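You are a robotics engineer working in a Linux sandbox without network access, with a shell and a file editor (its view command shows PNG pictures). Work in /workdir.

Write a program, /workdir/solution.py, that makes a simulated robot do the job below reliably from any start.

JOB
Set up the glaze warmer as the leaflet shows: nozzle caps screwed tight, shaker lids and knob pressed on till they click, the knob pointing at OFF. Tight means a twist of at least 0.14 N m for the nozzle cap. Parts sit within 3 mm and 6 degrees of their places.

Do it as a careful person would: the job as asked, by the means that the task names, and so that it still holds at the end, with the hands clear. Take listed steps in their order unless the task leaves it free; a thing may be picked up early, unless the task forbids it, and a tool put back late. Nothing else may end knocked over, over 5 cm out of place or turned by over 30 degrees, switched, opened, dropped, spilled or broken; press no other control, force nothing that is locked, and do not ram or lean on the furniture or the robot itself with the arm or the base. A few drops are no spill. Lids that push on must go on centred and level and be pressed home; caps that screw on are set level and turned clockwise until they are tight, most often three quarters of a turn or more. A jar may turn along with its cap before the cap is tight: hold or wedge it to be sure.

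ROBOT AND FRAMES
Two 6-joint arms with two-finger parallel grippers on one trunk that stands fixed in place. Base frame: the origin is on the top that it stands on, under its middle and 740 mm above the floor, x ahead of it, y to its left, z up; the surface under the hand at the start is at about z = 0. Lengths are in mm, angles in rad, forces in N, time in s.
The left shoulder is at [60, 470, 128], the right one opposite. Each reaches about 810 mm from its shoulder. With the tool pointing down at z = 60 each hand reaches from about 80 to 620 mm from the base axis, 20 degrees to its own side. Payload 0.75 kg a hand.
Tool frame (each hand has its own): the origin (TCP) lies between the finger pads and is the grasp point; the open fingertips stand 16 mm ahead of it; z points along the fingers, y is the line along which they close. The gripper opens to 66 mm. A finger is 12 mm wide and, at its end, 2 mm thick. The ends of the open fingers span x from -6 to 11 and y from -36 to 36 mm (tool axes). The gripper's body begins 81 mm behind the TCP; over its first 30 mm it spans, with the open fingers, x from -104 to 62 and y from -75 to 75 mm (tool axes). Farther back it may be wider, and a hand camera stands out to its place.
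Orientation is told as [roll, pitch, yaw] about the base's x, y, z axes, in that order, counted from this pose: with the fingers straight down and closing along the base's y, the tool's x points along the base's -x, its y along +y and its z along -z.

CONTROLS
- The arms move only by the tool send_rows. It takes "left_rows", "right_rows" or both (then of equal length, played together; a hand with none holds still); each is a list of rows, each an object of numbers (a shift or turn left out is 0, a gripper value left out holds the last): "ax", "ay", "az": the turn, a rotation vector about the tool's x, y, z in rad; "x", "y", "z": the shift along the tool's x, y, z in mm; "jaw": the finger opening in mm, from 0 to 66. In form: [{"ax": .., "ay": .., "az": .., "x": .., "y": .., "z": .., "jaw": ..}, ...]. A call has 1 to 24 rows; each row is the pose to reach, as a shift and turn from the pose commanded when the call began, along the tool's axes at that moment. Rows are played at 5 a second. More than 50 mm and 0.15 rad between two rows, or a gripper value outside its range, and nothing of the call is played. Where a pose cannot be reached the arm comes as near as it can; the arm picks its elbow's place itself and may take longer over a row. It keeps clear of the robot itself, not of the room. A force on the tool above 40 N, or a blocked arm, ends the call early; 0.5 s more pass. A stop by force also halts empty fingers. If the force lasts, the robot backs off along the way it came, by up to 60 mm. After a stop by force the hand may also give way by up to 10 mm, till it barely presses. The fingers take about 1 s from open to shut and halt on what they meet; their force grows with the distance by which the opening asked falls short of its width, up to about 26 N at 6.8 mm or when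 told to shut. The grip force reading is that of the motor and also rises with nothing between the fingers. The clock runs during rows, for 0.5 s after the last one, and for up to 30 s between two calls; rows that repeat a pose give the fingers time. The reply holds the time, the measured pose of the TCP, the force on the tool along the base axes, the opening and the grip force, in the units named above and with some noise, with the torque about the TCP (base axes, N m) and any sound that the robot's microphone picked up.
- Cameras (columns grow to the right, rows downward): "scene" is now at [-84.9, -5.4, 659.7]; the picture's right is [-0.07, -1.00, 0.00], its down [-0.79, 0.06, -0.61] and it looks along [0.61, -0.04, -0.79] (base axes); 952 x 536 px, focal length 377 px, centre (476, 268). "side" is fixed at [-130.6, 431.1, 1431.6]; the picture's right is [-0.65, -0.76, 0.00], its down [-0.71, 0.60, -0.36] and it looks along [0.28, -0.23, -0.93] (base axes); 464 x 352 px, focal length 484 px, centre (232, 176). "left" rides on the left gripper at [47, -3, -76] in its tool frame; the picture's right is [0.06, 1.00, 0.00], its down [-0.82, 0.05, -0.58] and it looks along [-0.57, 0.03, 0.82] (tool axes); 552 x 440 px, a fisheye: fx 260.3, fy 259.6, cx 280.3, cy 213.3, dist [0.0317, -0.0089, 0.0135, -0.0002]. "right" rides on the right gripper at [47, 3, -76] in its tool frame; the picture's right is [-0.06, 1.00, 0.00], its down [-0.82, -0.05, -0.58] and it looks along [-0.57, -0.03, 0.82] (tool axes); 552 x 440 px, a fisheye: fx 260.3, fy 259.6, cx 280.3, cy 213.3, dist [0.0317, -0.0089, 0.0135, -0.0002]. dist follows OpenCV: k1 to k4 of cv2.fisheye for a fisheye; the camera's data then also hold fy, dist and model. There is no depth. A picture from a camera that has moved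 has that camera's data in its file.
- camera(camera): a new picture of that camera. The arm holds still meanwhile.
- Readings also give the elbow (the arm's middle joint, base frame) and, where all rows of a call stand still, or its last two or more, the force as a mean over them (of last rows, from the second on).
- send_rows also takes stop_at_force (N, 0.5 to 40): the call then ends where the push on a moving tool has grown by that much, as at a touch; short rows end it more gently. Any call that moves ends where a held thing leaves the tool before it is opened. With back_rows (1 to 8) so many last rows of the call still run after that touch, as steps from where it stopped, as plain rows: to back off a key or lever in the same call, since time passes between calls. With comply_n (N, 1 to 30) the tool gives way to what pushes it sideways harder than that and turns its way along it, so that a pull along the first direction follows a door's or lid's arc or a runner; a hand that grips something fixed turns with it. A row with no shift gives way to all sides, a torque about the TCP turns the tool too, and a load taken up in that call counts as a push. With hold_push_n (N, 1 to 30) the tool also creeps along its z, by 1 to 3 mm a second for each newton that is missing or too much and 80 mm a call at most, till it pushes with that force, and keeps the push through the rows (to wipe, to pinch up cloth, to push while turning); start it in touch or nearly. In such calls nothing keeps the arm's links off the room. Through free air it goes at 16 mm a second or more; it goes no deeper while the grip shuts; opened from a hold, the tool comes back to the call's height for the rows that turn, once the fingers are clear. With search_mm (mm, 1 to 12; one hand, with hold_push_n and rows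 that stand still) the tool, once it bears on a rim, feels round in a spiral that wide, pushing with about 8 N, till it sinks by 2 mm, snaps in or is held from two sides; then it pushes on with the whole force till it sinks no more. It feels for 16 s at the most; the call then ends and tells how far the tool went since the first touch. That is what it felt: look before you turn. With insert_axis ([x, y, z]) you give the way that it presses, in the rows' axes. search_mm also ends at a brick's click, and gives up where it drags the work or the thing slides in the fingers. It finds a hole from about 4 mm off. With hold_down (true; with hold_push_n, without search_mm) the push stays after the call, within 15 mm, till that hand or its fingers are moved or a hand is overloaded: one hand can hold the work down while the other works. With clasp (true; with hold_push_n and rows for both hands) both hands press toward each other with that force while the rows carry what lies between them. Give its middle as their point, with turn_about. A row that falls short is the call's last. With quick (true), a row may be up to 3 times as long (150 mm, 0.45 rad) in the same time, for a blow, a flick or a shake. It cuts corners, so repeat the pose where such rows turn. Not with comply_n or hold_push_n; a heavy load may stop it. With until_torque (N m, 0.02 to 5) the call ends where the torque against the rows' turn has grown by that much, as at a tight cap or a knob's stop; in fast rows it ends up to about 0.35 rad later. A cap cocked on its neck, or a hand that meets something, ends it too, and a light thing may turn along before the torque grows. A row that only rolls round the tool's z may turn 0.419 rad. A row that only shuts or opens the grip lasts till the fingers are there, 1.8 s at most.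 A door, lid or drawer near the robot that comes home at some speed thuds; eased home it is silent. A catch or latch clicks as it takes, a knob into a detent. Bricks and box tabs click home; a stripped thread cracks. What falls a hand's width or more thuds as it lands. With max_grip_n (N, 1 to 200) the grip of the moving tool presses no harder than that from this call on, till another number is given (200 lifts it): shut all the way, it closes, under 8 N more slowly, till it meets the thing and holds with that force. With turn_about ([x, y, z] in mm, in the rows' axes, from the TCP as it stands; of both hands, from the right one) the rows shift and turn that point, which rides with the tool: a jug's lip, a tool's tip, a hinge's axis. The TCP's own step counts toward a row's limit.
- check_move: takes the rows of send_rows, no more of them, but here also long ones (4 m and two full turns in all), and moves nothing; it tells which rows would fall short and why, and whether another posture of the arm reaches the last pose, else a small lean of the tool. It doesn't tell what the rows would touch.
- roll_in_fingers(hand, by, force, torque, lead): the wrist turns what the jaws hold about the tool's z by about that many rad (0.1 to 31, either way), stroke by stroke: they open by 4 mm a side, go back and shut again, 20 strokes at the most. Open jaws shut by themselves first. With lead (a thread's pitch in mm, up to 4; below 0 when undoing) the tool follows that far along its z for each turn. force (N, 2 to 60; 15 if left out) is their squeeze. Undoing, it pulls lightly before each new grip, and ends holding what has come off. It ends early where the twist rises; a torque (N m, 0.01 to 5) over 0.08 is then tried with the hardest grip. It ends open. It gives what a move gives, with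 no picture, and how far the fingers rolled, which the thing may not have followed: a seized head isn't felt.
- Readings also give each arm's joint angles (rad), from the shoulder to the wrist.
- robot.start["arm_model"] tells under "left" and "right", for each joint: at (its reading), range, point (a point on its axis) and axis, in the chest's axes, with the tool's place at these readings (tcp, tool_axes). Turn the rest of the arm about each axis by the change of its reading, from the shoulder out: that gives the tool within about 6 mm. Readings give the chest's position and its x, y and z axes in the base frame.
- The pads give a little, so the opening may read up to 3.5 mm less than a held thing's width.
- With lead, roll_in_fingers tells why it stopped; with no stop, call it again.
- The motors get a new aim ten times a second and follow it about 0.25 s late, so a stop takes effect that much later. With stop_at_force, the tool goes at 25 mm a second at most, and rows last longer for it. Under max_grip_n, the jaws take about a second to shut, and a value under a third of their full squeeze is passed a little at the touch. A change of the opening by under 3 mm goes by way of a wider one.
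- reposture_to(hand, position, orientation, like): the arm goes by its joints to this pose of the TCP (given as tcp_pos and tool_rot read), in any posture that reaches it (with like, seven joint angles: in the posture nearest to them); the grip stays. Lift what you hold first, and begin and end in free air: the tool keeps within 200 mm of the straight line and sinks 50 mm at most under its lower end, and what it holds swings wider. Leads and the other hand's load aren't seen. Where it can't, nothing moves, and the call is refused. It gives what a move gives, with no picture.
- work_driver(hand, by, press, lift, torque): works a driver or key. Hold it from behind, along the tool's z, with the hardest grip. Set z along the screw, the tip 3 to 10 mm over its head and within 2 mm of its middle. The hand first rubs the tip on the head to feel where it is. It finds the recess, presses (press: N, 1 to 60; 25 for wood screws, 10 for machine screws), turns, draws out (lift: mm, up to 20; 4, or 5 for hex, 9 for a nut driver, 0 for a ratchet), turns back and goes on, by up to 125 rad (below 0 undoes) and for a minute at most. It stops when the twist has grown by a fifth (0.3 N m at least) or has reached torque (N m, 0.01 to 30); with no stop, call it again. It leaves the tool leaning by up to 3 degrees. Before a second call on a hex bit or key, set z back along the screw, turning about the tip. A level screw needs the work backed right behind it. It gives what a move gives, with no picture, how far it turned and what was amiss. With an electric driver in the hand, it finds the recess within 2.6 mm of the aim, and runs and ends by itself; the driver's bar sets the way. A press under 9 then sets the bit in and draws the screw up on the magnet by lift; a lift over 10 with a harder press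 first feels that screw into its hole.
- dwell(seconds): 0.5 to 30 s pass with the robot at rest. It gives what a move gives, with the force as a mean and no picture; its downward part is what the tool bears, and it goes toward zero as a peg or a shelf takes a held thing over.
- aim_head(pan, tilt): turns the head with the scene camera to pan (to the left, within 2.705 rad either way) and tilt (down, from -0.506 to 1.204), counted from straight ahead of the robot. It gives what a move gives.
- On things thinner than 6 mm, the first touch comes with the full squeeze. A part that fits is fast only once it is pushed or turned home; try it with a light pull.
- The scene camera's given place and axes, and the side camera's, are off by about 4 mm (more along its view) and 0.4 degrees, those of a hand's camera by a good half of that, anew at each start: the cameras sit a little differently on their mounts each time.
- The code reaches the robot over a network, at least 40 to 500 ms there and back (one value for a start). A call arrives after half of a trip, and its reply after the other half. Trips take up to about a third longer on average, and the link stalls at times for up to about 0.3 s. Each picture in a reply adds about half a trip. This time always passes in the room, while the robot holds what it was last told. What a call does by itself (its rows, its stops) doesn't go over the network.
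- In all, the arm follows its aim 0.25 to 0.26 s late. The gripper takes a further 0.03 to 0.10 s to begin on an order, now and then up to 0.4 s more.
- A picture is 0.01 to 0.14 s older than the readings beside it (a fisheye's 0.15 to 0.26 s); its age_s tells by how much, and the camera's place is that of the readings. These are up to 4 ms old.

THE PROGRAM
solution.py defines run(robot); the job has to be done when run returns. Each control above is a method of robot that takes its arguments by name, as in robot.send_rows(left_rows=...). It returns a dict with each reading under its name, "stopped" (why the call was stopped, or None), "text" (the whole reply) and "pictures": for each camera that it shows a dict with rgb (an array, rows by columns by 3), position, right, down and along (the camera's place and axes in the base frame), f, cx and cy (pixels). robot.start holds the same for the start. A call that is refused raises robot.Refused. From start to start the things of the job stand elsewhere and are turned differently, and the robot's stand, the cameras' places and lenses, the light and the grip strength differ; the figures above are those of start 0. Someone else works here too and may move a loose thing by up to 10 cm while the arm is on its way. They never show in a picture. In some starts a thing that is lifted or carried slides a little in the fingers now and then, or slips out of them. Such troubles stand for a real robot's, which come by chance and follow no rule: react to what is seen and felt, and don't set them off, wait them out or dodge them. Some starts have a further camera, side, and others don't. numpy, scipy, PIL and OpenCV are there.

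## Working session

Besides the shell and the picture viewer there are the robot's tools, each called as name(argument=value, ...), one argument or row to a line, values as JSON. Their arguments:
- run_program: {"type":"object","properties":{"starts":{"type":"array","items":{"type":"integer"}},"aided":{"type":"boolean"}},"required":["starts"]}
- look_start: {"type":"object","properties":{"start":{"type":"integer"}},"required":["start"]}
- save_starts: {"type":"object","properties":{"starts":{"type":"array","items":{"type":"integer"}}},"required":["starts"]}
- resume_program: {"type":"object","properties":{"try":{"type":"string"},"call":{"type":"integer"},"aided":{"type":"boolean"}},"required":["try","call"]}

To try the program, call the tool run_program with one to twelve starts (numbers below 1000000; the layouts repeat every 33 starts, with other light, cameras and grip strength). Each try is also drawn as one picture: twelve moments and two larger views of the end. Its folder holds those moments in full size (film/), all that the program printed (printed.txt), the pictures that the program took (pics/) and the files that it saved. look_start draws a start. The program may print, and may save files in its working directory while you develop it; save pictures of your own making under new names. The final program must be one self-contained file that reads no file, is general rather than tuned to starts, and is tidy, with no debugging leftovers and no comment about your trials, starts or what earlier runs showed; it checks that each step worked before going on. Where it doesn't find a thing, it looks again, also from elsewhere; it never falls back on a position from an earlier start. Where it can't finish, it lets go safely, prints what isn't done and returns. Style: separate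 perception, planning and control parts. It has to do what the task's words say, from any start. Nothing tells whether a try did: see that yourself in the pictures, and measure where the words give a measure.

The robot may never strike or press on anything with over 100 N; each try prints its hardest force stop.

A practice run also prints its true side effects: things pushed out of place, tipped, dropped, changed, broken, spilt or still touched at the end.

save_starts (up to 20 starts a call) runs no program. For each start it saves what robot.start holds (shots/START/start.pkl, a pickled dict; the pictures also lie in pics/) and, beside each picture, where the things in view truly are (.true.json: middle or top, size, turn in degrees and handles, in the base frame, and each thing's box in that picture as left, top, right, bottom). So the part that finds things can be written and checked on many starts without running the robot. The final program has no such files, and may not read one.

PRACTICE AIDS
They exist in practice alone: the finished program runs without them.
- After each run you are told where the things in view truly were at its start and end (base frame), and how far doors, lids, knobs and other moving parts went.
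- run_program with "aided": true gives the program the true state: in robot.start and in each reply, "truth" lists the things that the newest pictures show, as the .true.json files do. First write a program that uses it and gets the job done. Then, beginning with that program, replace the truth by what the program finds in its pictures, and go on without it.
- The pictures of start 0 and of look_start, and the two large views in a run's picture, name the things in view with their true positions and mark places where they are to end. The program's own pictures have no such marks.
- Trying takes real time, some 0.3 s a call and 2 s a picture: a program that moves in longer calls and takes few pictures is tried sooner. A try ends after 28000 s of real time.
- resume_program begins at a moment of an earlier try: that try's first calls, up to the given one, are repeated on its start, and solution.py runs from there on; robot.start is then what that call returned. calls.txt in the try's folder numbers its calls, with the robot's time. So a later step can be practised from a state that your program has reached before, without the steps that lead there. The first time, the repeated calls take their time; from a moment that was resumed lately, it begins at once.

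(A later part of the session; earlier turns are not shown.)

View /workdir/runs/007_start21/film.png

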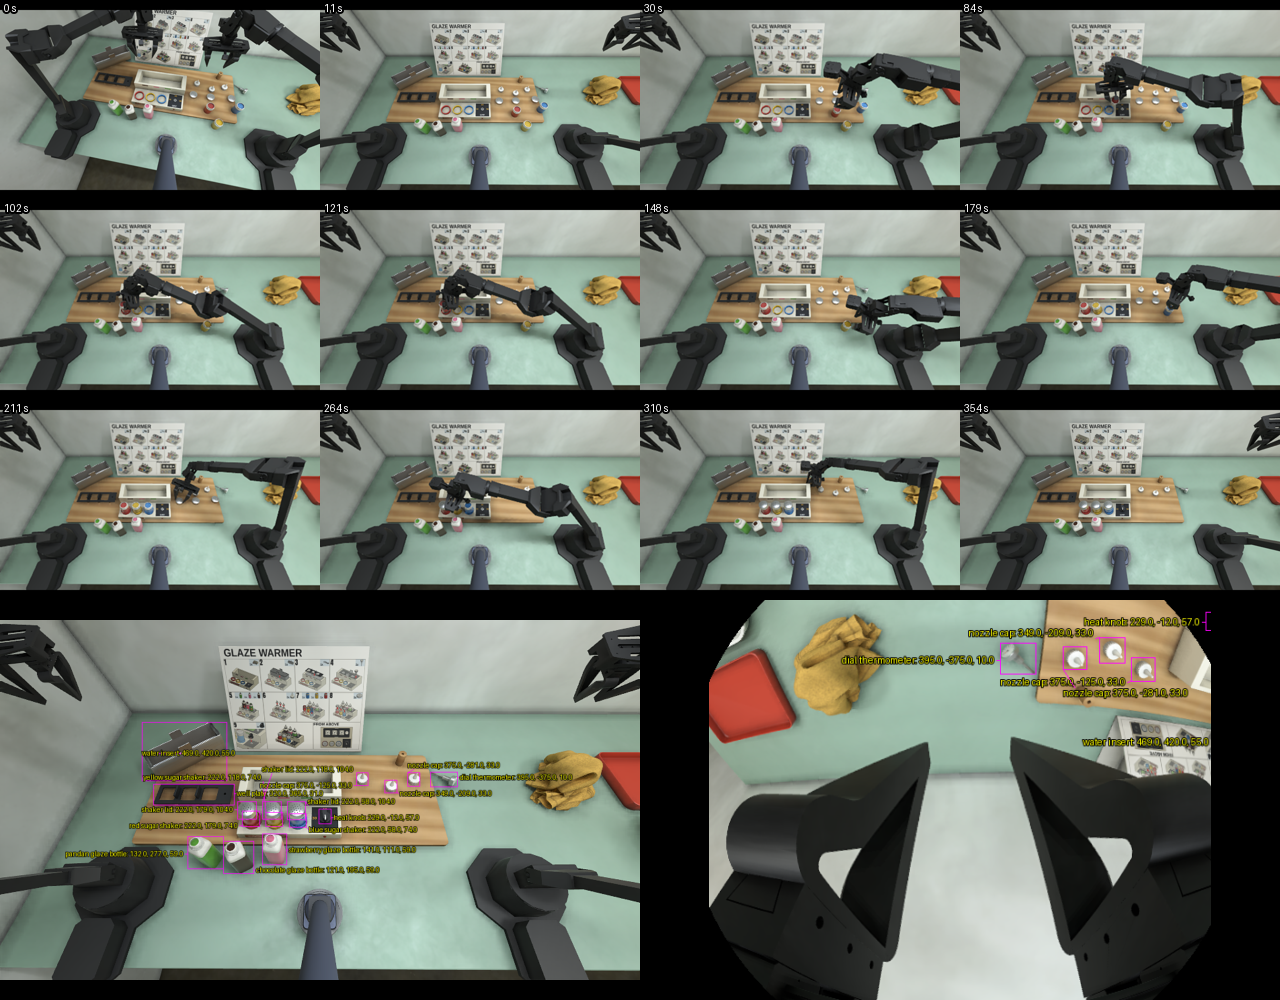

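```bash
cd /workdir && for k in 8 13 10; do echo == $k; grep -E "PLAN|PECK|aimed|confirm|press|SEATED|PRINT|TEXT|MISSED|TURN" runs/007_start$k/notes.txt | cut -c1-170; done
```

```text
== 8
24 43 PLAN water insert left final cost 0.1 lean 0 0 [432.3 358.9  54.9]
36 97   aimed [ 0.1 -0.1 -0.0  0.8  0.7  0.6]
38 99  PECK water insert 0 -11.8 -8.9
45 109  confirm 0.91 0.91 [ 0.0  0.4 -0.2 -0.2 -0.1  0.2] [-0.0  0.4 -0.1 -0.3 -0.2  0.1]
45 109 SEATED water insert True
45 109 PLAN well plate left final cost 1.8 lean 0 0 [317.4 316.3  31.7]
55 128   aimed [-0.2 -0.1 -0.1 -0.1 -0.1  0.7]
57 130  PECK well plate 0 -9.3 -8.4
61 137   aimed [ 0.0 -0.1  0.1  0.3 -0.2 -0.3]
63 139  PECK well plate 0 -9.1 -8.3
68 146  confirm 0.84 0.84 [ 0.1 -0.1 -0.6 -0.1  0.2 -0.0] [ 0.1 -0.7 -0.6 -0.0  0.2 -0.0]
68 146 SEATED well plate True
68 146 PLAN thermometer right [ 270.0 -402.4    1.2] cost 14.9 lean 15 2 [ 490.6 -288.0    9.6]
84 182 PLAN thermometer right final cost 3.2 lean 39 38 [ 269.8 -440.5    9.5]
100 213   aimed [ 0.1  0.3  0.0 -1.3 -0.4  0.6]
102 215  PECK thermometer 0 -6.6 -6.6
108 223  confirm 0.79 0.79 [ 0.1  0.2  1.5 -0.2 -1.2 -0.2] [-1.0  1.1 -0.0 -1.1 -2.4 -0.5]
108 223 SEATED thermometer True
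108 223 PLAN strawberry bottle left final cost 0.1 lean 0 0 [140.1 218.0  59.2]
122 251   aimed [-0.2 -0.0  0.0  0.3 -0.1  2.1]
124 252  PECK strawberry bottle 0 -9.3 -8.9
130 261  confirm 0.91 0.91 [ 0.1 -0.2  0.1  0.2  0.5 -0.3] [ 0.2 -0.3  0.2  0.5  0.6 -0.8]
130 261 SEATED strawberry bottle True
130 261 PLAN pandan bottle left final cost 1.3 lean 15 15 [134.1 325.0  59.1]
145 290   aimed [-0.2 -0.1  0.3  0.1 -1.3  1.1]
147 291  PECK pandan bottle 0 -6.2 -5.9
153 299  confirm 0.81 0.81 [ 0.5 -0.1 -0.2  0.8  0.2 -0.5] [ 1.1 -0.3 -0.2  1.1  1.2 -1.3]
153 299 SEATED pandan bottle True
153 299 PLAN nozzle cap right final cost 8.0 lean 15 15 [ 366.0 -172.4   32.9]
168 332   aimed [-0.1 -0.0  0.0 -1.4  0.7 -3.5]
170 334  PECK cap of the strawberry bottle 0 -5.1 -5.0
173 341  TURN None 0.54 lag 3.7 q5 -2.011 twist 0.07 F [-5.9, -18.0, -5.0] gap 31.0 28.9
181 352  TURN regrip 0.54 lag 2.2 q5 -2.875 twist 0.03 F [7.7, 16.4, 2.8] gap 31.7 29.3
183 359  TURN None 1.39 lag -1.1 q5 -2.032 twist 0.12 F [-3.5, -12.8, -1.8] gap 31.7 29.3
191 371  TURN regrip 1.39 lag 2.3 q5 -2.892 twist 0.04 F [9.9, 20.7, 3.6] gap 31.7 29.3
193 375  TURN None 2.25 lag 2.4 q5 -2.041 twist 0.14 F [5.0, 13.4, 11.9] gap 31.7 28.6
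200 386  TURN regrip 2.25 lag 1.9 q5 -2.903 twist -0.00 F [2.6, 4.0, 0.4] gap 31.4 28.4
202 390  TURN None 3.10 lag 10.5 q5 -2.060 twist 0.08 F [-6.9, -23.2, -6.6] gap 31.4 29.5
210 402  TURN regrip 3.10 lag -0.9 q5 -2.833 twist 0.04 F [9.3, 20.8, 3.0] gap 31.8 29.2
212 407  TURN None 3.87 lag 9.4 q5 -2.076 twist 0.09 F [-7.9, -23.7, -2.1] gap 31.8 29.1
220 419  TURN regrip 3.87 lag -2.0 q5 -2.859 twist -0.01 F [4.6, 9.7, -0.9] gap 31.5 28.7
222 424  TURN None 4.73 lag 4.2 q5 -2.026 twist 0.06 F [-5.9, -19.7, 0.3] gap 31.5 28.9
230 436  TURN regrip 4.73 lag -0.5 q5 -2.877 twist 0.00 F [8.3, 17.7, 0.9] gap 31.8 29.1
232 441  TURN None 5.58 lag -1.5 q5 -2.040 twist 0.14 F [-6.3, -21.3, 0.8] gap 31.8 29.2
240 453  TURN regrip 5.58 lag -0.6 q5 -2.896 twist 0.07 F [8.9, 20.1, 3.6] gap 31.6 28.9
242 459  TURN None 6.44 lag 0.4 q5 -2.049 twist 0.09 F [-7.5, -23.9, -1.8] gap 31.6 29.2
250 471  TURN regrip 6.44 lag 0.8 q5 -2.919 twist 0.01 F [2.2, 3.8, -0.7] gap 31.1 29.1
252 476  TURN None 7.36 lag 13.9 q5 -2.016 twist 0.08 F [-5.1, -19.4, -4.4] gap 31.1 29.0
260 488  TURN regrip 7.36 lag 0.8 q5 -2.863 twist 0.05 F [9.9, 20.8, 3.2] gap 31.9 29.0
262 494  TURN None 8.22 lag 5.4 q5 -2.025 twist 0.10 F [-7.0, -22.3, -1.4] gap 31.9 28.1
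263 496  TURN rest 8.22 lag 5.3 q5 -2.025 twist 0.08 F [-6.6, -19.1, -0.4] gap 31.9 28.8
267 500  confirm 0.66 0.63 [ 0.2  0.0 -3.5 -0.9 -0.2 -0.8] [-4.3  2.1 -0.0 -2.1 -5.0 17.6]
267 500 SEATED cap of the strawberry bottle True
267 500 PLAN nozzle cap right final cost 1.2 lean 0 0 [ 375.1 -253.6   33.2]
282 531   aimed [ 0.1 -0.0  0.1  1.6  0.3 -2.1]
284 532  PECK cap of the pandan bottle 0 -6.1 -6.0
287 539  TURN None 1.39 lag 9.5 q5 -0.970 twist 0.04 F [-9.0, -13.4, 1.7] gap 32.2 10.3
289 545  TURN None 2.78 lag 10.3 q5 0.416 twist 0.09 F [-4.8, -8.8, 4.8] gap 31.7 6.1
291 550  TURN None 4.18 lag 6.7 q5 1.806 twist 0.06 F [1.9, -0.5, -4.9] gap 31.8 6.5
292 552  TURN None 4.28 lag 3.5 q5 1.906 twist 0.04 F [-0.5, -1.4, -5.7] gap 31.8 6.1
293 553  TURN None 4.37 lag 7.8 q5 2.002 twist 0.06 F [3.5, 4.8, -2.0] gap 31.7 6.7
295 556  TURN None 4.47 lag 7.6 q5 2.098 twist 0.11 F [13.1, 21.5, 7.6] gap 31.8 6.4
296 557  TURN None 4.56 lag 6.2 q5 2.194 twist 0.08 F [13.5, 22.5, 6.0] gap 31.8 6.5
297 559  TURN None 4.66 lag 7.3 q5 2.290 twist 0.09 F [2.5, 4.2, -3.3] gap 31.8 6.5
298 560  TURN None 4.75 lag 7.2 q5 2.384 twist 0.09 F [-4.4, -9.8, -8.9] gap 31.8 6.6
299 562  TURN None 4.85 lag 3.8 q5 2.483 twist 0.05 F [13.8, 22.2, 7.6] gap 31.8 6.5
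301 564  TURN None 4.94 lag 5.0 q5 2.577 twist 0.11 F [11.9, 20.2, 7.3] gap 31.8 6.5
302 566  TURN None 5.04 lag 8.0 q5 2.670 twist 0.05 F [-2.6, -8.0, -8.7] gap 31.8 6.2
303 567  TURN None 5.13 lag 6.6 q5 2.765 twist 0.06 F [7.1, 11.2, 1.1] gap 31.7 6.1
310 582  TURN regrip 5.13 lag 4.9 q5 -1.428 twist 0.05 F [7.4, 12.7, 0.8] gap 31.3 10.1
311 584  TURN None 5.23 lag 6.3 q5 -1.331 twist 0.08 F [-0.3, -0.3, 6.0] gap 31.3 9.9
313 586  TURN None 5.34 lag 1.2 q5 -1.228 twist 0.10 F [-9.6, -17.6, -0.3] gap 31.3 10.4
314 588  TURN None 5.44 lag 7.2 q5 -1.129 twist 0.07 F [-10.8, -19.7, 0.6] gap 31.3 10.1
315 589  TURN None 5.54 lag 3.3 q5 -1.026 twist 0.08 F [-0.3, -4.3, 5.0] gap 31.3 10.0
316 591  TURN None 5.64 lag 6.0 q5 -0.927 twist 0.06 F [-4.6, -11.2, 0.2] gap 31.3 10.1
317 592  TURN None 5.74 lag 5.4 q5 -0.827 twist 0.06 F [-11.1, -20.9, -0.2] gap 31.3 10.1
319 595  TURN None 5.84 lag 10.0 q5 -0.731 twist 0.06 F [9.1, 16.4, 0.9] gap 31.3 10.3
320 596  TURN None 5.94 lag 10.2 q5 -0.636 twist 0.02 F [-4.4, -6.2, -4.2] gap 31.3 10.2
321 598  TURN None 6.04 lag 3.9 q5 -0.533 twist 0.06 F [1.4, 2.8, 12.7] gap 31.3 9.5
322 600  TURN None 6.14 lag 3.6 q5 -0.432 twist 0.09 F [13.9, 24.8, 6.9] gap 31.3 9.5
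323 601  TURN None 6.24 lag 3.0 q5 -0.329 twist 0.10 F [-8.7, -15.4, 2.4] gap 31.3 10.2
325 604  TURN None 6.35 lag 2.5 q5 -0.227 twist 0.06 F [8.0, 12.5, 0.3] gap 31.3 9.7
326 606  TURN None 6.45 lag 2.3 q5 -0.124 twist 0.07 F [14.4, 22.8, 6.0] gap 31.3 10.1
327 607  TURN None 6.55 lag 8.4 q5 -0.027 twist 0.07 F [6.1, 11.6, -1.3] gap 31.3 10.2
328 609  TURN None 6.65 lag 9.4 q5 0.071 twist 0.02 F [7.5, 14.2, 1.1] gap 31.3 10.0
329 610  TURN None 6.76 lag 2.1 q5 0.175 twist 0.04 F [13.6, 23.8, 6.4] gap 31.3 9.7
331 613  TURN None 6.86 lag 5.8 q5 0.277 twist 0.07 F [0.6, -2.0, -6.7] gap 31.3 9.7
332 615  TURN None 6.95 lag 8.6 q5 0.374 twist 0.08 F [2.3, 2.9, -4.8] gap 31.3 9.2
333 616  TURN None 7.06 lag 4.9 q5 0.474 twist 0.06 F [14.0, 25.5, 7.3] gap 31.3 10.4
334 618  TURN None 7.16 lag 6.4 q5 0.574 twist 0.05 F [8.7, 13.4, 0.5] gap 31.3 10.0
335 619  TURN None 7.26 lag 0.1 q5 0.679 twist 0.07 F [1.8, 3.6, -6.0] gap 31.3 10.2
337 622  TURN None 7.37 lag 4.4 q5 0.779 twist 0.05 F [13.4, 23.3, 6.5] gap 31.3 10.0
338 623  TURN None 7.47 lag 8.7 q5 0.878 twist 0.08 F [5.5, 8.5, -1.2] gap 31.3 10.1
339 625  TURN None 7.57 lag 5.9 q5 0.979 twist 0.06 F [15.0, 24.1, 5.6] gap 31.3 9.9
340 626  TURN None 7.66 lag 7.0 q5 1.078 twist 0.06 F [14.3, 22.8, 6.7] gap 31.3 9.8
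341 628  TURN None 7.76 lag 7.7 q5 1.175 twist 0.04 F [12.4, 23.5, 6.7] gap 31.3 9.9
342 630  TURN rest 7.76 lag 7.9 q5 1.175 twist 0.04 F [11.1, 21.2, 4.4] gap 31.3 10.2
346 634  confirm 0.67 0.69 [-0.3  0.7  2.4  0.1  0.3 -0.7] [ 0.3  1.4  0.0  0.4  0.4 -2.2]
346 634 SEATED cap of the pandan bottle True
347 639 PRINT Not done: chocolate bottle, cap of the chocolate bottle, red shaker, yellow shaker, blue shaker, lid of the red shaker, lid of the yellow shaker, lid of the
347 639 PRINT real 1408 waiting 1246 calls 347 pics 103 clock 638.9
== 13
24 40 PLAN water insert left final cost 1.0 lean 13 0 [490.9 425.7  54.5]
37 93   aimed [-0.1 -0.2 -0.0 -0.2  0.0  1.2]
39 95  PECK water insert 0 -5.5 -3.8
45 104   aimed [ 0.3  0.2  0.0 -0.4  1.3 -3.5]
47 106  PECK water insert 1 -10.1 -2.5
51 113   aimed [-0.1  0.2 -0.0 -0.5  0.3 -0.6]
53 115  PECK water insert 2 -4.9 -2.7
57 121   aimed [-0.1 -0.3  0.2  0.4 -0.5  1.4]
59 123  PECK water insert 3 -5.3 -1.8
64 130   aimed [ 0.1  0.1 -0.1  0.0 -0.4  1.2]
66 133  PECK water insert 4 -7.2 -5.6
73 141  confirm 0.85 0.85 [ 0.0  0.3 -0.2 -0.6  0.3  0.5] [ 0.4  0.4 -0.1 -0.9  0.6  1.2]
73 141 SEATED water insert True
73 141 PLAN well plate left final cost 1.8 lean 0 0 [315.9 363.6  31.1]
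87 166   aimed [ 0.0  0.1 -0.1  0.2  0.5 -0.7]
89 169  PECK well plate 0 -8.8 -6.6
93 175   aimed [ 0.1  0.0  0.2  0.6 -0.0 -1.1]
95 176  PECK well plate 0 -0.8 2.8
101 186   aimed [-0.2  0.0  0.1  0.4  0.4  0.1]
103 187  PECK well plate 1 -4.4 -1.2
109 196   aimed [-0.1 -0.1 -0.1  0.7 -0.4 -0.5]
111 198  PECK well plate 2 -0.9 2.3
117 206   aimed [ 0.2  0.1  0.4  0.9 -0.2  0.5]
119 208  PECK well plate 3 -0.7 3.0
125 217   aimed [ 0.1 -0.1 -0.0 -0.6 -1.3  0.3]
127 219  PECK well plate 4 -4.8 -1.1
133 227   aimed [-0.4 -0.0 -0.1  1.1 -0.7  1.2]
135 229  PECK well plate 5 -3.4 0.8
140 236   aimed [ 0.3 -0.0  0.1  0.2 -0.1 -1.1]
142 238  PECK well plate 6 -0.7 2.7
148 247   aimed [ 0.0  0.2  0.1 -0.7  0.5 -2.0]
150 248  PECK well plate 7 -6.9 -5.7
155 254  confirm 0.86 0.86 [-0.1  0.2  1.3  0.1 -0.0  0.1] [-0.2  0.5  1.3  0.1 -0.0  0.1]
155 254 SEATED well plate True
155 254 PLAN thermometer right final cost 3.8 lean 32 45 [ 242.1 -327.3   21.7]
171 286   aimed [ 0.1 -0.1  0.0  0.5  0.2  0.5]
173 287  PECK thermometer 0 -9.7 -9.7
179 294  confirm 0.74 0.72 [-0.1 -0.2 -1.4 -0.2 -1.3 -0.4] [-3.1 -0.1 -0.0 -0.3 -5.9  0.3]
179 294 SEATED thermometer True
179 294 PLAN strawberry bottle left final cost 0.0 lean 0 0 [190.4 308.0  71.1]
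193 320   aimed [-0.0  0.1  0.1 -0.3  0.5  1.2]
195 321  PECK strawberry bottle 0 -6.2 -5.9
201 329  confirm 0.85 0.86 [-0.1 -0.1  0.2  1.2 -0.3  0.0] [-0.2 -0.1  0.3  1.4 -0.6  0.1]
201 329 SEATED strawberry bottle True
201 329 PLAN pandan bottle left final cost 0.0 lean 0 0 [114.5   8.1  58.8]
214 352   aimed [-0.1  0.1 -0.1 -0.3 -0.3  1.2]
216 353  PECK pandan bottle 0 -7.9 -7.7
222 361  confirm 0.87 0.87 [ 0.2  0.0 -0.2 -0.7  0.1  0.1] [ 0.4  0.0 -0.6 -0.7  0.5  0.4]
222 361 SEATED pandan bottle True
222 361 PLAN nozzle cap right final cost 8.3 lean 15 15 [ 399.2 -154.7   33.1]
237 390   aimed [-0.8  0.4  0.2  0.6  0.2 -9.5]
240 392  PECK cap of the strawberry bottle 0 -6.1 -5.6
243 396  TURN None 0.23 lag -1.6 q5 -2.265 twist 0.08 F [-6.3, -17.1, -4.3] gap 31.5 14.6
251 407  TURN regrip 0.23 lag 0.5 q5 -2.918 twist 0.06 F [9.2, 22.0, 3.9] gap 31.9 14.1
253 411  TURN None 0.84 lag 7.8 q5 -2.295 twist 0.09 F [-6.9, -19.8, 0.4] gap 31.9 14.4
260 420  TURN regrip 0.84 lag -0.7 q5 -2.853 twist 0.02 F [-4.0, -10.5, -10.5] gap 32.1 14.1
262 423  TURN None 1.38 lag 10.7 q5 -2.313 twist 0.08 F [-4.6, -19.0, -6.2] gap 32.1 14.1
270 433  TURN regrip 1.38 lag -3.8 q5 -2.866 twist -0.01 F [-2.9, -9.2, -9.6] gap 31.7 14.5
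272 436  TURN None 1.99 lag 4.4 q5 -2.254 twist 0.06 F [-5.0, -15.7, -4.7] gap 31.7 14.4
279 445  TURN regrip 1.99 lag 1.0 q5 -2.900 twist 0.03 F [10.9, 27.3, 6.2] gap 32.2 13.8
281 448  TURN None 2.61 lag 7.2 q5 -2.273 twist 0.09 F [-6.0, -19.7, 0.1] gap 32.2 14.4
289 458  TURN regrip 2.61 lag -2.8 q5 -2.823 twist 0.07 F [10.1, 24.2, 3.9] gap 32.3 14.5
291 462  TURN None 3.23 lag 1.8 q5 -2.200 twist 0.11 F [-6.4, -21.1, -0.1] gap 32.3 14.5
299 472  TURN regrip 3.23 lag 1.4 q5 -2.842 twist 0.00 F [-2.2, -6.7, -2.7] gap 32.0 14.1
301 476  TURN None 3.84 lag 7.6 q5 -2.220 twist 0.07 F [-6.3, -20.8, 0.9] gap 32.0 13.9
309 486  TURN regrip 3.84 lag 3.8 q5 -2.867 twist -0.03 F [9.7, 24.4, 5.8] gap 31.3 14.0
311 489  TURN None 4.54 lag 3.9 q5 -2.166 twist 0.06 F [-6.0, -17.9, 1.2] gap 31.3 14.5
318 498  TURN regrip 4.54 lag -2.8 q5 -2.881 twist -0.02 F [-2.8, -5.8, -3.2] gap 32.0 14.0
320 503  TURN None 5.23 lag 0.9 q5 -2.181 twist 0.02 F [4.0, 13.4, 11.0] gap 32.0 14.6
328 513  TURN regrip 5.23 lag 2.0 q5 -2.905 twist -0.01 F [-2.8, -4.2, -2.4] gap 32.0 14.3
330 519  TURN None 5.92 lag 16.0 q5 -2.207 twist 0.10 F [-6.8, -18.4, -0.2] gap 32.0 14.3
338 529  TURN regrip 5.92 lag 3.3 q5 -2.841 twist 0.01 F [9.5, 24.4, 5.5] gap 31.8 13.8
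340 533  TURN None 6.53 lag 3.7 q5 -2.209 twist 0.09 F [-6.7, -23.7, -2.1] gap 31.8 13.8
348 543  TURN regrip 6.53 lag 4.9 q5 -2.857 twist -0.02 F [7.6, 18.4, 3.4] gap 31.5 13.4
350 548  TURN None 7.15 lag -0.4 q5 -2.223 twist 0.08 F [-6.3, -23.8, -1.8] gap 31.5 14.6
358 558  TURN regrip 7.15 lag 0.6 q5 -2.868 twist -0.04 F [1.7, 3.2, -0.3] gap 32.2 14.2
360 564  TURN None 7.77 lag 4.7 q5 -2.245 twist 0.08 F [-3.0, -12.1, 0.0] gap 32.1 14.3
367 572  TURN regrip 7.77 lag 3.2 q5 -2.878 twist 0.01 F [8.9, 21.3, 4.5] gap 32.2 14.4
369 578  TURN None 8.48 lag -12.5 q5 -2.186 twist -0.02 F [3.1, 12.6, 9.2] gap 32.2 13.8
370 580  TURN rest 8.48 lag -13.2 q5 -2.185 twist -0.01 F [3.0, 11.0, 9.7] gap 32.1 14.0
374 584  confirm 0.79 0.69 [ 0.3 -0.5 -5.9 -0.2 -0.3 -1.1] [-5.8 -2.6 -0.0 -5.2 -5.1 24.0]
374 584 SEATED cap of the strawberry bottle True
374 584 PLAN nozzle cap right [110.0 -80.0   0.0] cost 12.8 lean 0 0 [ 371.7 -204.4   33.1]
387 608 PLAN nozzle cap left final cost 1.3 lean 0 0 [112.2 -79.0  21.1]
402 640   aimed [ 0.1 -0.3 -0.2  0.5 -0.4 -0.4]
404 642  PECK cap of the pandan bottle 0 -6.1 -6.1
407 649  TURN None 1.40 lag 1.8 q5 -1.036 twist 0.03 F [-9.3, 13.1, -4.9] gap 31.8 14.0
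409 654  TURN None 2.80 lag 4.7 q5 0.339 twist 0.03 F [10.7, -14.4, 3.7] gap 31.7 12.9
411 659  TURN None 4.20 lag -0.4 q5 1.744 twist 0.07 F [9.8, -13.7, 3.8] gap 31.7 14.0
412 661  TURN None 4.30 lag -0.3 q5 1.845 twist 0.04 F [9.7, -11.4, 2.5] gap 31.7 14.0
413 662  TURN None 4.39 lag 6.3 q5 1.941 twist 0.01 F [10.6, -12.8, 4.1] gap 31.8 13.4
415 664  TURN None 4.49 lag 0.0 q5 2.050 twist 0.03 F [-6.5, 6.7, 0.5] gap 31.8 14.2
416 666  TURN None 4.59 lag 7.3 q5 2.141 twist 0.07 F [2.8, -3.4, 10.7] gap 31.8 14.1
417 667  TURN None 4.69 lag 0.8 q5 2.242 twist 0.06 F [9.8, -13.5, 3.6] gap 31.7 13.6
418 668  TURN None 4.79 lag 1.7 q5 2.342 twist 0.06 F [8.8, -11.6, 3.9] gap 31.7 13.1
419 670  TURN None 4.88 lag 7.5 q5 2.438 twist 0.07 F [10.0, -14.0, 3.5] gap 31.7 13.1
421 672  TURN None 4.97 lag 8.4 q5 2.536 twist 0.07 F [-2.3, 2.4, 4.3] gap 31.7 13.1
422 674  TURN None 5.07 lag 3.6 q5 2.634 twist 0.02 F [-4.3, 6.2, 0.6] gap 31.7 13.5
423 675  TURN None 5.17 lag 3.4 q5 2.735 twist 0.04 F [-5.1, 6.3, -0.3] gap 31.7 13.3
429 687  TURN regrip 5.17 lag -1.6 q5 -1.472 twist 0.04 F [4.4, -6.1, 9.2] gap 31.7 14.7
430 689  TURN None 5.27 lag 4.4 q5 -1.377 twist 0.08 F [10.6, -12.1, 2.2] gap 31.4 13.6
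432 691  TURN None 5.37 lag 3.8 q5 -1.284 twist 0.07 F [-3.4, 4.9, 2.0] gap 31.4 14.1
433 693  TURN None 5.46 lag 3.9 q5 -1.186 twist 0.04 F [1.5, -2.1, 7.8] gap 31.4 14.0
434 694  TURN None 5.56 lag 1.7 q5 -1.086 twist 0.05 F [4.0, -4.4, 10.6] gap 31.4 13.9
435 696  TURN None 5.66 lag 0.3 q5 -0.986 twist 0.04 F [6.0, -7.0, 11.9] gap 31.4 13.5
436 697  TURN None 5.76 lag 1.4 q5 -0.889 twist 0.03 F [7.9, -11.6, 0.3] gap 31.4 13.9
438 699  TURN None 5.86 lag 2.3 q5 -0.791 twist 0.06 F [-0.5, -0.3, 5.0] gap 31.4 14.4
439 700  TURN None 5.96 lag 3.5 q5 -0.694 twist 0.08 F [2.0, -1.4, 7.5] gap 31.4 14.3
440 702  TURN None 6.06 lag 4.0 q5 -0.597 twist 0.06 F [4.2, -3.9, 11.1] gap 31.4 14.0
441 703  TURN None 6.15 lag 4.9 q5 -0.501 twist 0.06 F [1.2, -0.9, 7.8] gap 31.4 14.2
442 705  TURN None 6.25 lag 5.2 q5 -0.405 twist 0.04 F [9.4, -13.8, 0.5] gap 31.4 13.9
444 707  TURN None 6.35 lag 1.6 q5 -0.305 twist 0.05 F [4.0, -6.6, -2.9] gap 31.4 13.9
445 708  TURN None 6.45 lag 3.9 q5 -0.207 twist 0.09 F [4.5, -5.9, 0.1] gap 31.4 14.2
446 710  TURN None 6.55 lag 3.0 q5 -0.108 twist 0.06 F [6.2, -10.1, -0.4] gap 31.4 13.7
447 711  TURN None 6.64 lag 6.7 q5 -0.014 twist 0.05 F [9.0, -12.4, 1.7] gap 31.4 14.2
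448 713  TURN None 6.74 lag 3.7 q5 0.083 twist 0.07 F [9.4, -10.6, 0.3] gap 31.4 13.6
450 715  TURN None 6.83 lag 4.9 q5 0.179 twist 0.04 F [6.5, -8.2, -0.2] gap 31.4 14.1
451 716  TURN None 6.93 lag 2.0 q5 0.277 twist 0.07 F [9.4, -12.1, 0.4] gap 31.4 14.6
452 718  TURN None 7.03 lag 2.9 q5 0.376 twist 0.05 F [7.9, -10.1, 0.8] gap 31.4 14.3
453 719  TURN None 7.12 lag 9.1 q5 0.468 twist 0.06 F [7.2, -10.1, -0.6] gap 31.4 13.6
454 721  TURN None 7.22 lag 4.2 q5 0.566 twist 0.02 F [9.6, -12.9, 0.6] gap 31.4 13.6
456 723  TURN None 7.31 lag 10.2 q5 0.659 twist 0.06 F [10.0, -14.8, 2.8] gap 31.4 13.7
457 724  TURN None 7.40 lag 9.8 q5 0.752 twist 0.08 F [-2.7, 2.3, 4.9] gap 31.4 13.4
458 726  TURN None 7.50 lag 10.0 q5 0.843 twist 0.09 F [5.1, -3.9, 12.3] gap 31.4 14.1
459 727  TURN None 7.59 lag 6.2 q5 0.938 twist -0.00 F [8.6, -11.2, 1.3] gap 31.4 14.1
460 729  TURN None 7.69 lag 5.4 q5 1.034 twist 0.03 F [10.5, -14.0, 2.0] gap 31.4 13.8
461 730  TURN rest 7.69 lag 5.4 q5 1.034 twist 0.04 F [8.5, -12.8, 1.8] gap 31.4 14.1
465 734  confirm 0.70 0.62 [-0.6  0.1 -4.2 -0.0  0.5 -0.9] [-1.4 -2.6  0.0  3.5  5.1 10.3]
465 734 SEATED cap of the pandan bottle True
466 739 PRINT Not done: chocolate bottle, cap of the chocolate bottle, red shaker, yellow shaker, blue shaker, lid of the red shaker, lid of the yellow shaker, lid of the
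466 739 PRINT real 1677 waiting 1504 calls 466 pics 137 clock 739.0
== 10
24 41 PLAN water insert left final cost 0.8 lean 7 12 [458.9 287.8  53.2]
37 94   aimed [ 0.1  0.1 -0.1 -0.7 -0.1  1.4]
39 96  PECK water insert 0 -15.6 -11.3
45 104  confirm 0.85 0.85 [-0.1  0.7  0.3 -0.3 -0.6  0.1] [ 0.9 -3.6 -0.6  4.6  0.1  1.0]
45 104 SEATED water insert True
45 104 PLAN well plate left final cost 3.2 lean 0 0 [270.4 265.3  31.4]
58 129   aimed [ 0.1  0.2  0.1 -1.1  1.9 -2.6]
60 132  PECK well plate 0 -7.2 -4.3
63 136   aimed [-0.1  0.5 -0.1  0.6  0.3  0.2]
65 140  PECK well plate 1 -6.7 -5.1
70 148   aimed [ 0.1  0.2 -0.1 -0.0 -1.0  0.4]
72 149  PECK well plate 0 -1.7 1.1
78 158   aimed [-0.3 -0.1 -0.2 -0.6 -1.2  2.3]
80 160  PECK well plate 1 -5.2 -2.8
85 168   aimed [ 0.0 -0.1 -0.1  0.4 -0.3 -0.9]
87 169  PECK well plate 2 0.8 1.9
93 178   aimed [ 0.0 -0.0 -0.0  0.9  0.2 -0.4]
95 180  PECK well plate 3 -0.1 2.7
101 189   aimed [-0.1  0.2 -0.1 -0.9  0.8 -1.2]
103 191  PECK well plate 4 -6.4 -3.8
108 197  confirm 0.90 0.90 [-0.1  0.1  0.7 -0.2  0.4 -0.0] [-0.1  0.4  0.7 -0.2  0.4 -0.1]
108 197 SEATED well plate True
108 197 PLAN thermometer right [ 350.0 -442.4    1.2] cost 12.7 lean 13 13 [385.3 -87.6  21.7]
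124 229 PLAN thermometer right final cost 3.2 lean 39 38 [ 346.0 -479.0    9.6]
136 253   aimed [ 0.3 -0.1 -0.2 -0.2  0.1 -0.4]
138 255  PECK thermometer 0 -8.0 -8.0
144 262  confirm 0.75 0.75 [ 0.4 -0.1 -0.8 -0.5 -0.9 -0.4] [-0.3  0.5 -0.0 -1.0 -1.3 -0.7]
144 262 SEATED thermometer True
144 262 PLAN strawberry bottle right final cost 0.1 lean 0 0 [ 92.9 -28.8  59.2]
158 285   aimed [-0.2 -0.0  0.0 -0.1  0.1 -1.9]
160 287  PECK strawberry bottle 0 -7.6 -7.5
166 294  confirm 0.85 0.85 [ 0.0 -0.1  0.4  1.2  0.3 -0.2] [ 0.0 -0.2  0.4  1.5  0.3 -0.3]
166 294 SEATED strawberry bottle True
166 294 PLAN pandan bottle left final cost 0.0 lean 0 0 [ 92.9 177.3  59.0]
179 320   aimed [-0.2  0.1 -0.1 -0.4 -0.3 -0.5]
181 322  PECK pandan bottle 0 -8.9 -8.6
187 330  confirm 0.90 0.90 [ 0.1 -0.1 -0.1 -0.3 -1.1 -0.1] [ 0.1 -0.2  0.2 -0.1 -1.0 -0.2]
187 330 SEATED pandan bottle True
187 330 PLAN nozzle cap right final cost 1.2 lean 0 0 [ 304.9 -203.1   33.2]
201 358   aimed [-0.5 -0.0  0.4 -0.0 -0.7 -3.9]
203 359  PECK cap of the strawberry bottle 0 -6.7 -6.5
206 366  TURN None 1.39 lag 6.3 q5 -1.121 twist 0.07 F [-3.0, -9.0, -1.2] gap 31.6 13.1
208 372  TURN None 2.79 lag 4.5 q5 0.259 twist 0.07 F [3.8, 9.3, 13.3] gap 31.6 13.0
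210 377  TURN None 4.19 lag 4.8 q5 1.652 twist 0.06 F [9.2, 19.5, 6.3] gap 31.4 12.7
212 383  TURN None 5.42 lag 11.6 q5 2.898 twist 0.10 F [3.0, 6.8, -1.1] gap 31.4 12.7
221 399  TURN regrip 5.42 lag -4.6 q5 -1.296 twist -0.00 F [-1.6, -2.7, 7.0] gap 31.1 13.5
223 405  TURN None 6.82 lag 7.8 q5 0.090 twist 0.09 F [-5.0, -8.7, 0.8] gap 31.1 13.4
225 412  TURN None 8.21 lag 13.2 q5 1.462 twist 0.05 F [8.3, 19.5, 7.5] gap 31.1 13.6
226 413  TURN rest 8.21 lag 13.4 q5 1.462 twist 0.09 F [7.9, 16.6, 5.2] gap 31.1 12.9
230 417  confirm 0.59 0.60 [-0.3 -0.6 -4.8 -0.9  0.3 -1.2] [-0.3 -2.9 -0.0  0.2  0.3 -1.5]
230 417 SEATED cap of the strawberry bottle True
230 417 PLAN nozzle cap right final cost 1.2 lean 0 0 [ 315.9 -334.1   33.4]
244 443   aimed [ 0.1  0.2 -0.1  0.2  0.1  0.7]
246 444  PECK cap of the pandan bottle 0 -6.5 -6.3
249 451  TURN None 1.39 lag 8.9 q5 -1.085 twist 0.08 F [9.2, 21.6, 3.1] gap 32.3 24.9
251 456  TURN None 2.79 lag 5.5 q5 0.310 twist 0.06 F [9.7, 20.1, 4.0] gap 32.3 24.6
253 461  TURN None 4.19 lag 5.6 q5 1.703 twist 0.08 F [11.4, 27.0, 8.7] gap 32.3 25.2
254 463  TURN None 4.29 lag 4.8 q5 1.801 twist 0.06 F [12.1, 28.1, 7.5] gap 32.3 25.5
255 464  TURN None 4.38 lag 3.4 q5 1.901 twist 0.07 F [11.5, 27.7, 6.4] gap 32.3 25.4
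257 466  TURN None 4.48 lag 4.4 q5 1.999 twist 0.06 F [12.7, 27.4, 8.0] gap 32.3 25.5
258 468  TURN None 4.58 lag 6.1 q5 2.097 twist 0.08 F [6.3, 11.3, -1.2] gap 32.3 24.5
259 469  TURN None 4.68 lag 6.4 q5 2.195 twist 0.03 F [13.4, 27.8, 7.9] gap 32.3 25.2
260 471  TURN None 4.78 lag 3.2 q5 2.295 twist 0.14 F [11.7, 24.6, 4.8] gap 32.3 24.6
261 472  TURN None 4.88 lag 2.6 q5 2.396 twist 0.05 F [3.9, 8.6, -3.9] gap 32.3 25.3
263 474  TURN None 4.98 lag 3.8 q5 2.496 twist 0.07 F [11.3, 24.8, 6.4] gap 32.3 25.3
264 476  TURN None 5.08 lag 2.3 q5 2.597 twist 0.07 F [11.8, 24.7, 5.0] gap 32.3 24.5
265 477  TURN None 5.17 lag 4.6 q5 2.697 twist 0.05 F [11.1, 23.0, 5.6] gap 32.3 24.3
272 492  TURN regrip 5.17 lag 2.5 q5 -1.496 twist -0.00 F [10.4, 24.6, 5.8] gap 31.9 25.4
273 493  TURN None 5.27 lag 10.3 q5 -1.404 twist 0.03 F [11.7, 27.6, 8.4] gap 31.9 24.9
275 495  TURN None 5.36 lag 10.0 q5 -1.311 twist 0.02 F [-5.7, -13.0, 2.6] gap 31.9 25.1
276 497  TURN None 5.46 lag 5.1 q5 -1.214 twist 0.05 F [8.3, 18.9, 21.2] gap 31.9 25.0
277 498  TURN None 5.55 lag 7.7 q5 -1.119 twist 0.02 F [4.6, 11.5, 17.3] gap 31.9 25.1
278 500  TURN None 5.65 lag 5.8 q5 -1.022 twist 0.04 F [8.4, 20.0, 20.9] gap 31.9 25.0
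279 501  TURN None 5.75 lag 5.5 q5 -0.925 twist 0.07 F [-3.7, -9.3, 4.2] gap 31.9 24.3
281 503  TURN None 5.84 lag 5.0 q5 -0.829 twist 0.03 F [1.0, 1.8, 12.6] gap 31.9 25.5
282 505  TURN None 5.94 lag 5.5 q5 -0.733 twist 0.06 F [-1.9, -4.4, 9.1] gap 31.9 24.9
283 506  TURN None 6.04 lag 7.3 q5 -0.637 twist 0.09 F [-4.8, -11.1, -10.5] gap 31.9 25.1
284 508  TURN None 6.14 lag 5.6 q5 -0.540 twist 0.07 F [12.5, 26.4, 6.1] gap 31.9 25.3
285 509  TURN None 6.23 lag 7.7 q5 -0.445 twist 0.03 F [12.9, 27.8, 7.0] gap 31.9 25.4
287 512  TURN None 6.32 lag 9.8 q5 -0.354 twist 0.07 F [3.7, 8.8, -1.2] gap 31.9 25.2
288 513  TURN None 6.42 lag 8.0 q5 -0.260 twist 0.03 F [12.4, 26.6, 6.5] gap 31.9 24.7
289 515  TURN None 6.52 lag 3.1 q5 -0.161 twist 0.10 F [4.8, 9.3, -3.8] gap 31.9 25.4
290 516  TURN None 6.61 lag 7.4 q5 -0.065 twist 0.08 F [9.0, 21.1, 1.8] gap 31.9 25.1
291 518  TURN None 6.72 lag 1.0 q5 0.038 twist 0.11 F [12.4, 29.0, 8.1] gap 31.9 25.3
293 520  TURN None 6.81 lag 9.3 q5 0.132 twist 0.10 F [9.9, 20.6, 2.0] gap 31.9 25.2
294 522  TURN None 6.91 lag 6.0 q5 0.229 twist 0.05 F [6.5, 15.4, 1.9] gap 31.9 25.1
295 523  TURN None 7.00 lag 6.7 q5 0.325 twist 0.03 F [-3.1, -6.4, -8.6] gap 31.9 24.5
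296 525  TURN None 7.09 lag 10.3 q5 0.418 twist 0.07 F [12.0, 28.0, 6.8] gap 31.9 24.9
297 526  TURN None 7.19 lag 5.3 q5 0.515 twist 0.08 F [14.0, 30.4, 6.7] gap 31.9 25.0
299 528  TURN None 7.29 lag 10.3 q5 0.611 twist 0.08 F [12.9, 29.3, 6.2] gap 31.9 24.8
300 530  TURN None 7.38 lag 8.8 q5 0.705 twist 0.06 F [11.7, 25.4, 5.1] gap 31.9 25.3
301 531  TURN None 7.47 lag 9.1 q5 0.798 twist 0.03 F [10.2, 23.3, 4.8] gap 31.9 24.8
302 533  TURN None 7.57 lag 7.8 q5 0.893 twist 0.03 F [12.6, 27.3, 8.9] gap 31.9 24.7
303 534  TURN None 7.66 lag 12.6 q5 0.983 twist 0.06 F [-3.2, -10.4, -11.2] gap 31.9 25.1
304 536  TURN rest 7.66 lag 12.7 q5 0.983 twist 0.05 F [-2.3, -7.9, -9.3] gap 31.9 24.9
308 540  confirm 0.53 0.58 [-0.4  0.2  4.4 -0.8 -0.1 -0.8] [-0.2  1.0  0.0  0.1  0.2 -3.5]
308 540 SEATED cap of the pandan bottle True
310 546 PRINT Not done: chocolate bottle, cap of the chocolate bottle, red shaker, yellow shaker, blue shaker, lid of the red shaker, lid of the yellow shaker, lid of the
310 546 PRINT real 1197 waiting 1055 calls 310 pics 93 clock 546.1
```

```bash
cd /workdir && for k in 8 10; do echo == $k; grep -E "pic .* nozzle|TURN" runs/007_start$k/notes.txt | awk '/TURN/{t=$5} /pic/{print t, $0}' | sed -E 's/pic [0-9]+ nozzle cap//' | cut -c1-130 | awk '{if($1!=p)print; p=$1}'; done; sed -n 1,12p runs/007_start8/calls.txt | cut -c1-200; ls runs/007_start8
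```

```text
== 8
 156 308     true [  91.0 -202.0   33.0] tilt 0 yaw -180.0 est-true [-0.1  1.4 -0.1] tilt 0.1
 158 311     true [  91.0 -202.0   33.0] tilt 0 yaw -180.0 est-true [-0.0 -1.6 -0.1] tilt 0.3
 163 324     true [ 38.0  15.0 198.0] tilt 0 yaw 16.0 est-true [-0.3  0.2  1.3] tilt 0.4
 165 326     true [ 39.0  16.0 179.0] tilt 1 yaw 15.0 est-true [-0.2 -0.6  0.5] tilt 0.5
 170 334     true [ 42.0  18.0 171.0] tilt 0 yaw 15.0 est-true [-0.8 -0.9  1.2] tilt 0.2
 172 336     true [ 41.0  18.0 171.0] tilt 0 yaw 15.0 est-true [ 0.2 -0.9  1.1] tilt 0.2
0.54 174 341     true [ 42.0  17.0 171.0] tilt 0 yaw -16.0 est-true [-0.5 -0.3  1.2] tilt 0.2
1.39 184 359     true [ 42.0  17.0 171.0] tilt 0 yaw -64.0 est-true [-0.5 -0.4  0.6] tilt 0.4
2.25 194 375     true [ 42.0  17.0 170.0] tilt 0 yaw -113.0 est-true [0.1 0.1 1.2] tilt 0.1
3.10 203 390     true [ 42.0  17.0 170.0] tilt 0 yaw -161.0 est-true [-0.3  0.2  0.6] tilt 0.3
3.87 213 407     true [ 42.0  17.0 170.0] tilt 0 yaw 155.0 est-true [-0.7 -0.2 -0.0] tilt 0.3
4.73 223 424     true [ 43.0  17.0 169.0] tilt 0 yaw 106.0 est-true [-1.0 -0.5  0.7] tilt 0.4
5.58 233 441     true [ 43.0  17.0 169.0] tilt 1 yaw 57.0 est-true [-0.6 -0.5  0.2] tilt 0.6
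6.44 243 459     true [ 41.0  17.0 168.0] tilt 0 yaw 9.0 est-true [ 0.1 -0.3  0.6] tilt 0.1
7.36 253 476     true [ 43.0  17.0 168.0] tilt 1 yaw -42.0 est-true [-1.1 -0.2  0.6] tilt 0.4
8.22 264 496     true [ 43.0  17.0 168.0] tilt 1 yaw -91.0 est-true [-1.0 -0.4  0.0] tilt 0.5
1.39 288 539     true [ 43.0 -42.0 171.0] tilt 1 yaw 0.0 est-true [-1.0 -0.3  0.6] tilt 0.6
2.78 290 545     true [ 42.0 -43.0 170.0] tilt 0 yaw -70.0 est-true [-0.6  0.2  0.0] tilt 0.9
4.37 294 553     true [ 41.0 -42.0 170.0] tilt 0 yaw -160.0 est-true [ 0.3 -1.3 -0.8] tilt 0.3
4.85 300 562     true [ 41.0 -41.0 170.0] tilt 2 yaw 173.0 est-true [-0.1 -0.7 -0.8] tilt 0.7
5.13 307 577     true [ 42.0 -44.0 169.0] tilt 0 yaw 158.0 est-true [-1.1  1.0  0.6] tilt 0.3
5.23 312 584     true [ 41.0 -44.0 169.0] tilt 0 yaw 152.0 est-true [-0.3  0.7  0.8] tilt 0.4
5.74 318 592     true [ 42.0 -42.0 169.0] tilt 1 yaw 123.0 est-true [-0.8  0.1  0.7] tilt 0.3
6.24 324 601     true [ 41.0 -44.0 168.0] tilt 0 yaw 94.0 est-true [-0.5  0.5  0.9] tilt 0.3
6.76 330 610     true [ 41.0 -44.0 168.0] tilt 0 yaw 65.0 est-true [0.2 0.6 0.3] tilt 0.3
7.26 336 619     true [ 40.0 -44.0 168.0] tilt 0 yaw 36.0 est-true [0.3 0.3 0.2] tilt 0.4
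7.76 343 630     true [ 40.0 -45.0 168.0] tilt 1 yaw 7.0 est-true [ 0.2  0.7 -0.6] tilt 0.7
== 10
 190 338     true [  79.0 -183.0   33.0] tilt 0 yaw -123.0 est-true [-0.4 -0.5  0.3] tilt 0.1
 192 341     true [  79.0 -183.0   33.0] tilt 0 yaw -123.0 est-true [0.3 0.9 0.4] tilt 0.1
 196 350     true [ 46.0 -20.0 199.0] tilt 1 yaw 10.0 est-true [-0.7 -0.0  0.5] tilt 0.4
 198 352     true [ 45.0 -17.0 180.0] tilt 0 yaw 11.0 est-true [-1.1 -0.3  0.4] tilt 0.1
 203 359     true [ 44.0 -15.0 171.0] tilt 0 yaw 11.0 est-true [-0.9  0.3  0.4] tilt 0.3
 205 361     true [ 44.0 -14.0 171.0] tilt 0 yaw 11.0 est-true [-0.7 -0.3  0.3] tilt 0.2
1.39 207 366     true [ 42.0 -15.0 171.0] tilt 0 yaw -67.0 est-true [-0.4  0.5  0.1] tilt 0.8
2.79 209 372     true [ 44.0 -14.0 170.0] tilt 1 yaw -147.0 est-true [-0.7  0.4 -0.1] tilt 0.4
4.19 211 377     true [ 44.0 -15.0 169.0] tilt 0 yaw 133.0 est-true [-0.3  0.1  0.2] tilt 0.2
5.42 213 383     true [ 43.0 -14.0 169.0] tilt 0 yaw 62.0 est-true [-0.3 -0.8  0.1] tilt 0.3
6.82 224 405     true [ 44.0 -14.0 168.0] tilt 0 yaw -16.0 est-true [-0.7 -0.3  1.0] tilt 0.7
8.21 227 413     true [ 44.0 -15.0 168.0] tilt 0 yaw -96.0 est-true [-0.2  0.4 -0.5] tilt 0.7
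1.39 250 451     true [ 43.0  44.0 171.0] tilt 0 yaw -79.0 est-true [-0.9  1.2  0.1] tilt 0.1
2.79 252 456     true [ 42.0  43.0 170.0] tilt 1 yaw -158.0 est-true [-0.3  0.5  0.5] tilt 1.4
4.38 256 464     true [ 42.0  44.0 169.0] tilt 0 yaw 110.0 est-true [ 0.3 -0.1  0.1] tilt 0.1
4.88 262 472     true [ 43.0  45.0 169.0] tilt 0 yaw 82.0 est-true [-0.6 -0.7  0.3] tilt 0.1
5.17 269 487     true [ 43.0  45.0 169.0] tilt 0 yaw 65.0 est-true [-0.8  0.0  0.1] tilt 0.4
5.27 274 493     true [ 43.0  44.0 169.0] tilt 1 yaw 60.0 est-true [-0.7  0.1  0.5] tilt 0.9
5.75 280 501     true [ 43.0  44.0 168.0] tilt 0 yaw 33.0 est-true [-0.7  0.5  0.9] tilt 0.4
6.23 286 509     true [ 43.0  45.0 168.0] tilt 0 yaw 5.0 est-true [-0.8 -0.5  1.1] tilt 0.3
6.72 292 518     true [ 43.0  45.0 168.0] tilt 0 yaw -22.0 est-true [-0.1  0.0  0.7] tilt 0.5
7.19 298 526     true [ 43.0  45.0 171.0] tilt 1 yaw -50.0 est-true [ 0.3 -0.2 -0.2] tilt 0.6
7.66 305 536     true [ 42.0  44.0 169.0] tilt 0 yaw -77.0 est-true [-0.7  0.4  0.7] tilt 0.4
1 0.9 s reposture_to
2 5.1 s send_rows
3 6.0 s reposture_to
4 10.0 s send_rows
5 11.2 s aim_head
6 11.4 s camera
7 15.8 s send_rows
8 16.0 s camera
9 18.8 s send_rows
10 19.0 s camera
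11 21.7 s send_rows
12 21.9 s camera
calls.txt
film
film.png
log.pkl
notes.txt
pics
printed.txt
solution.py
```

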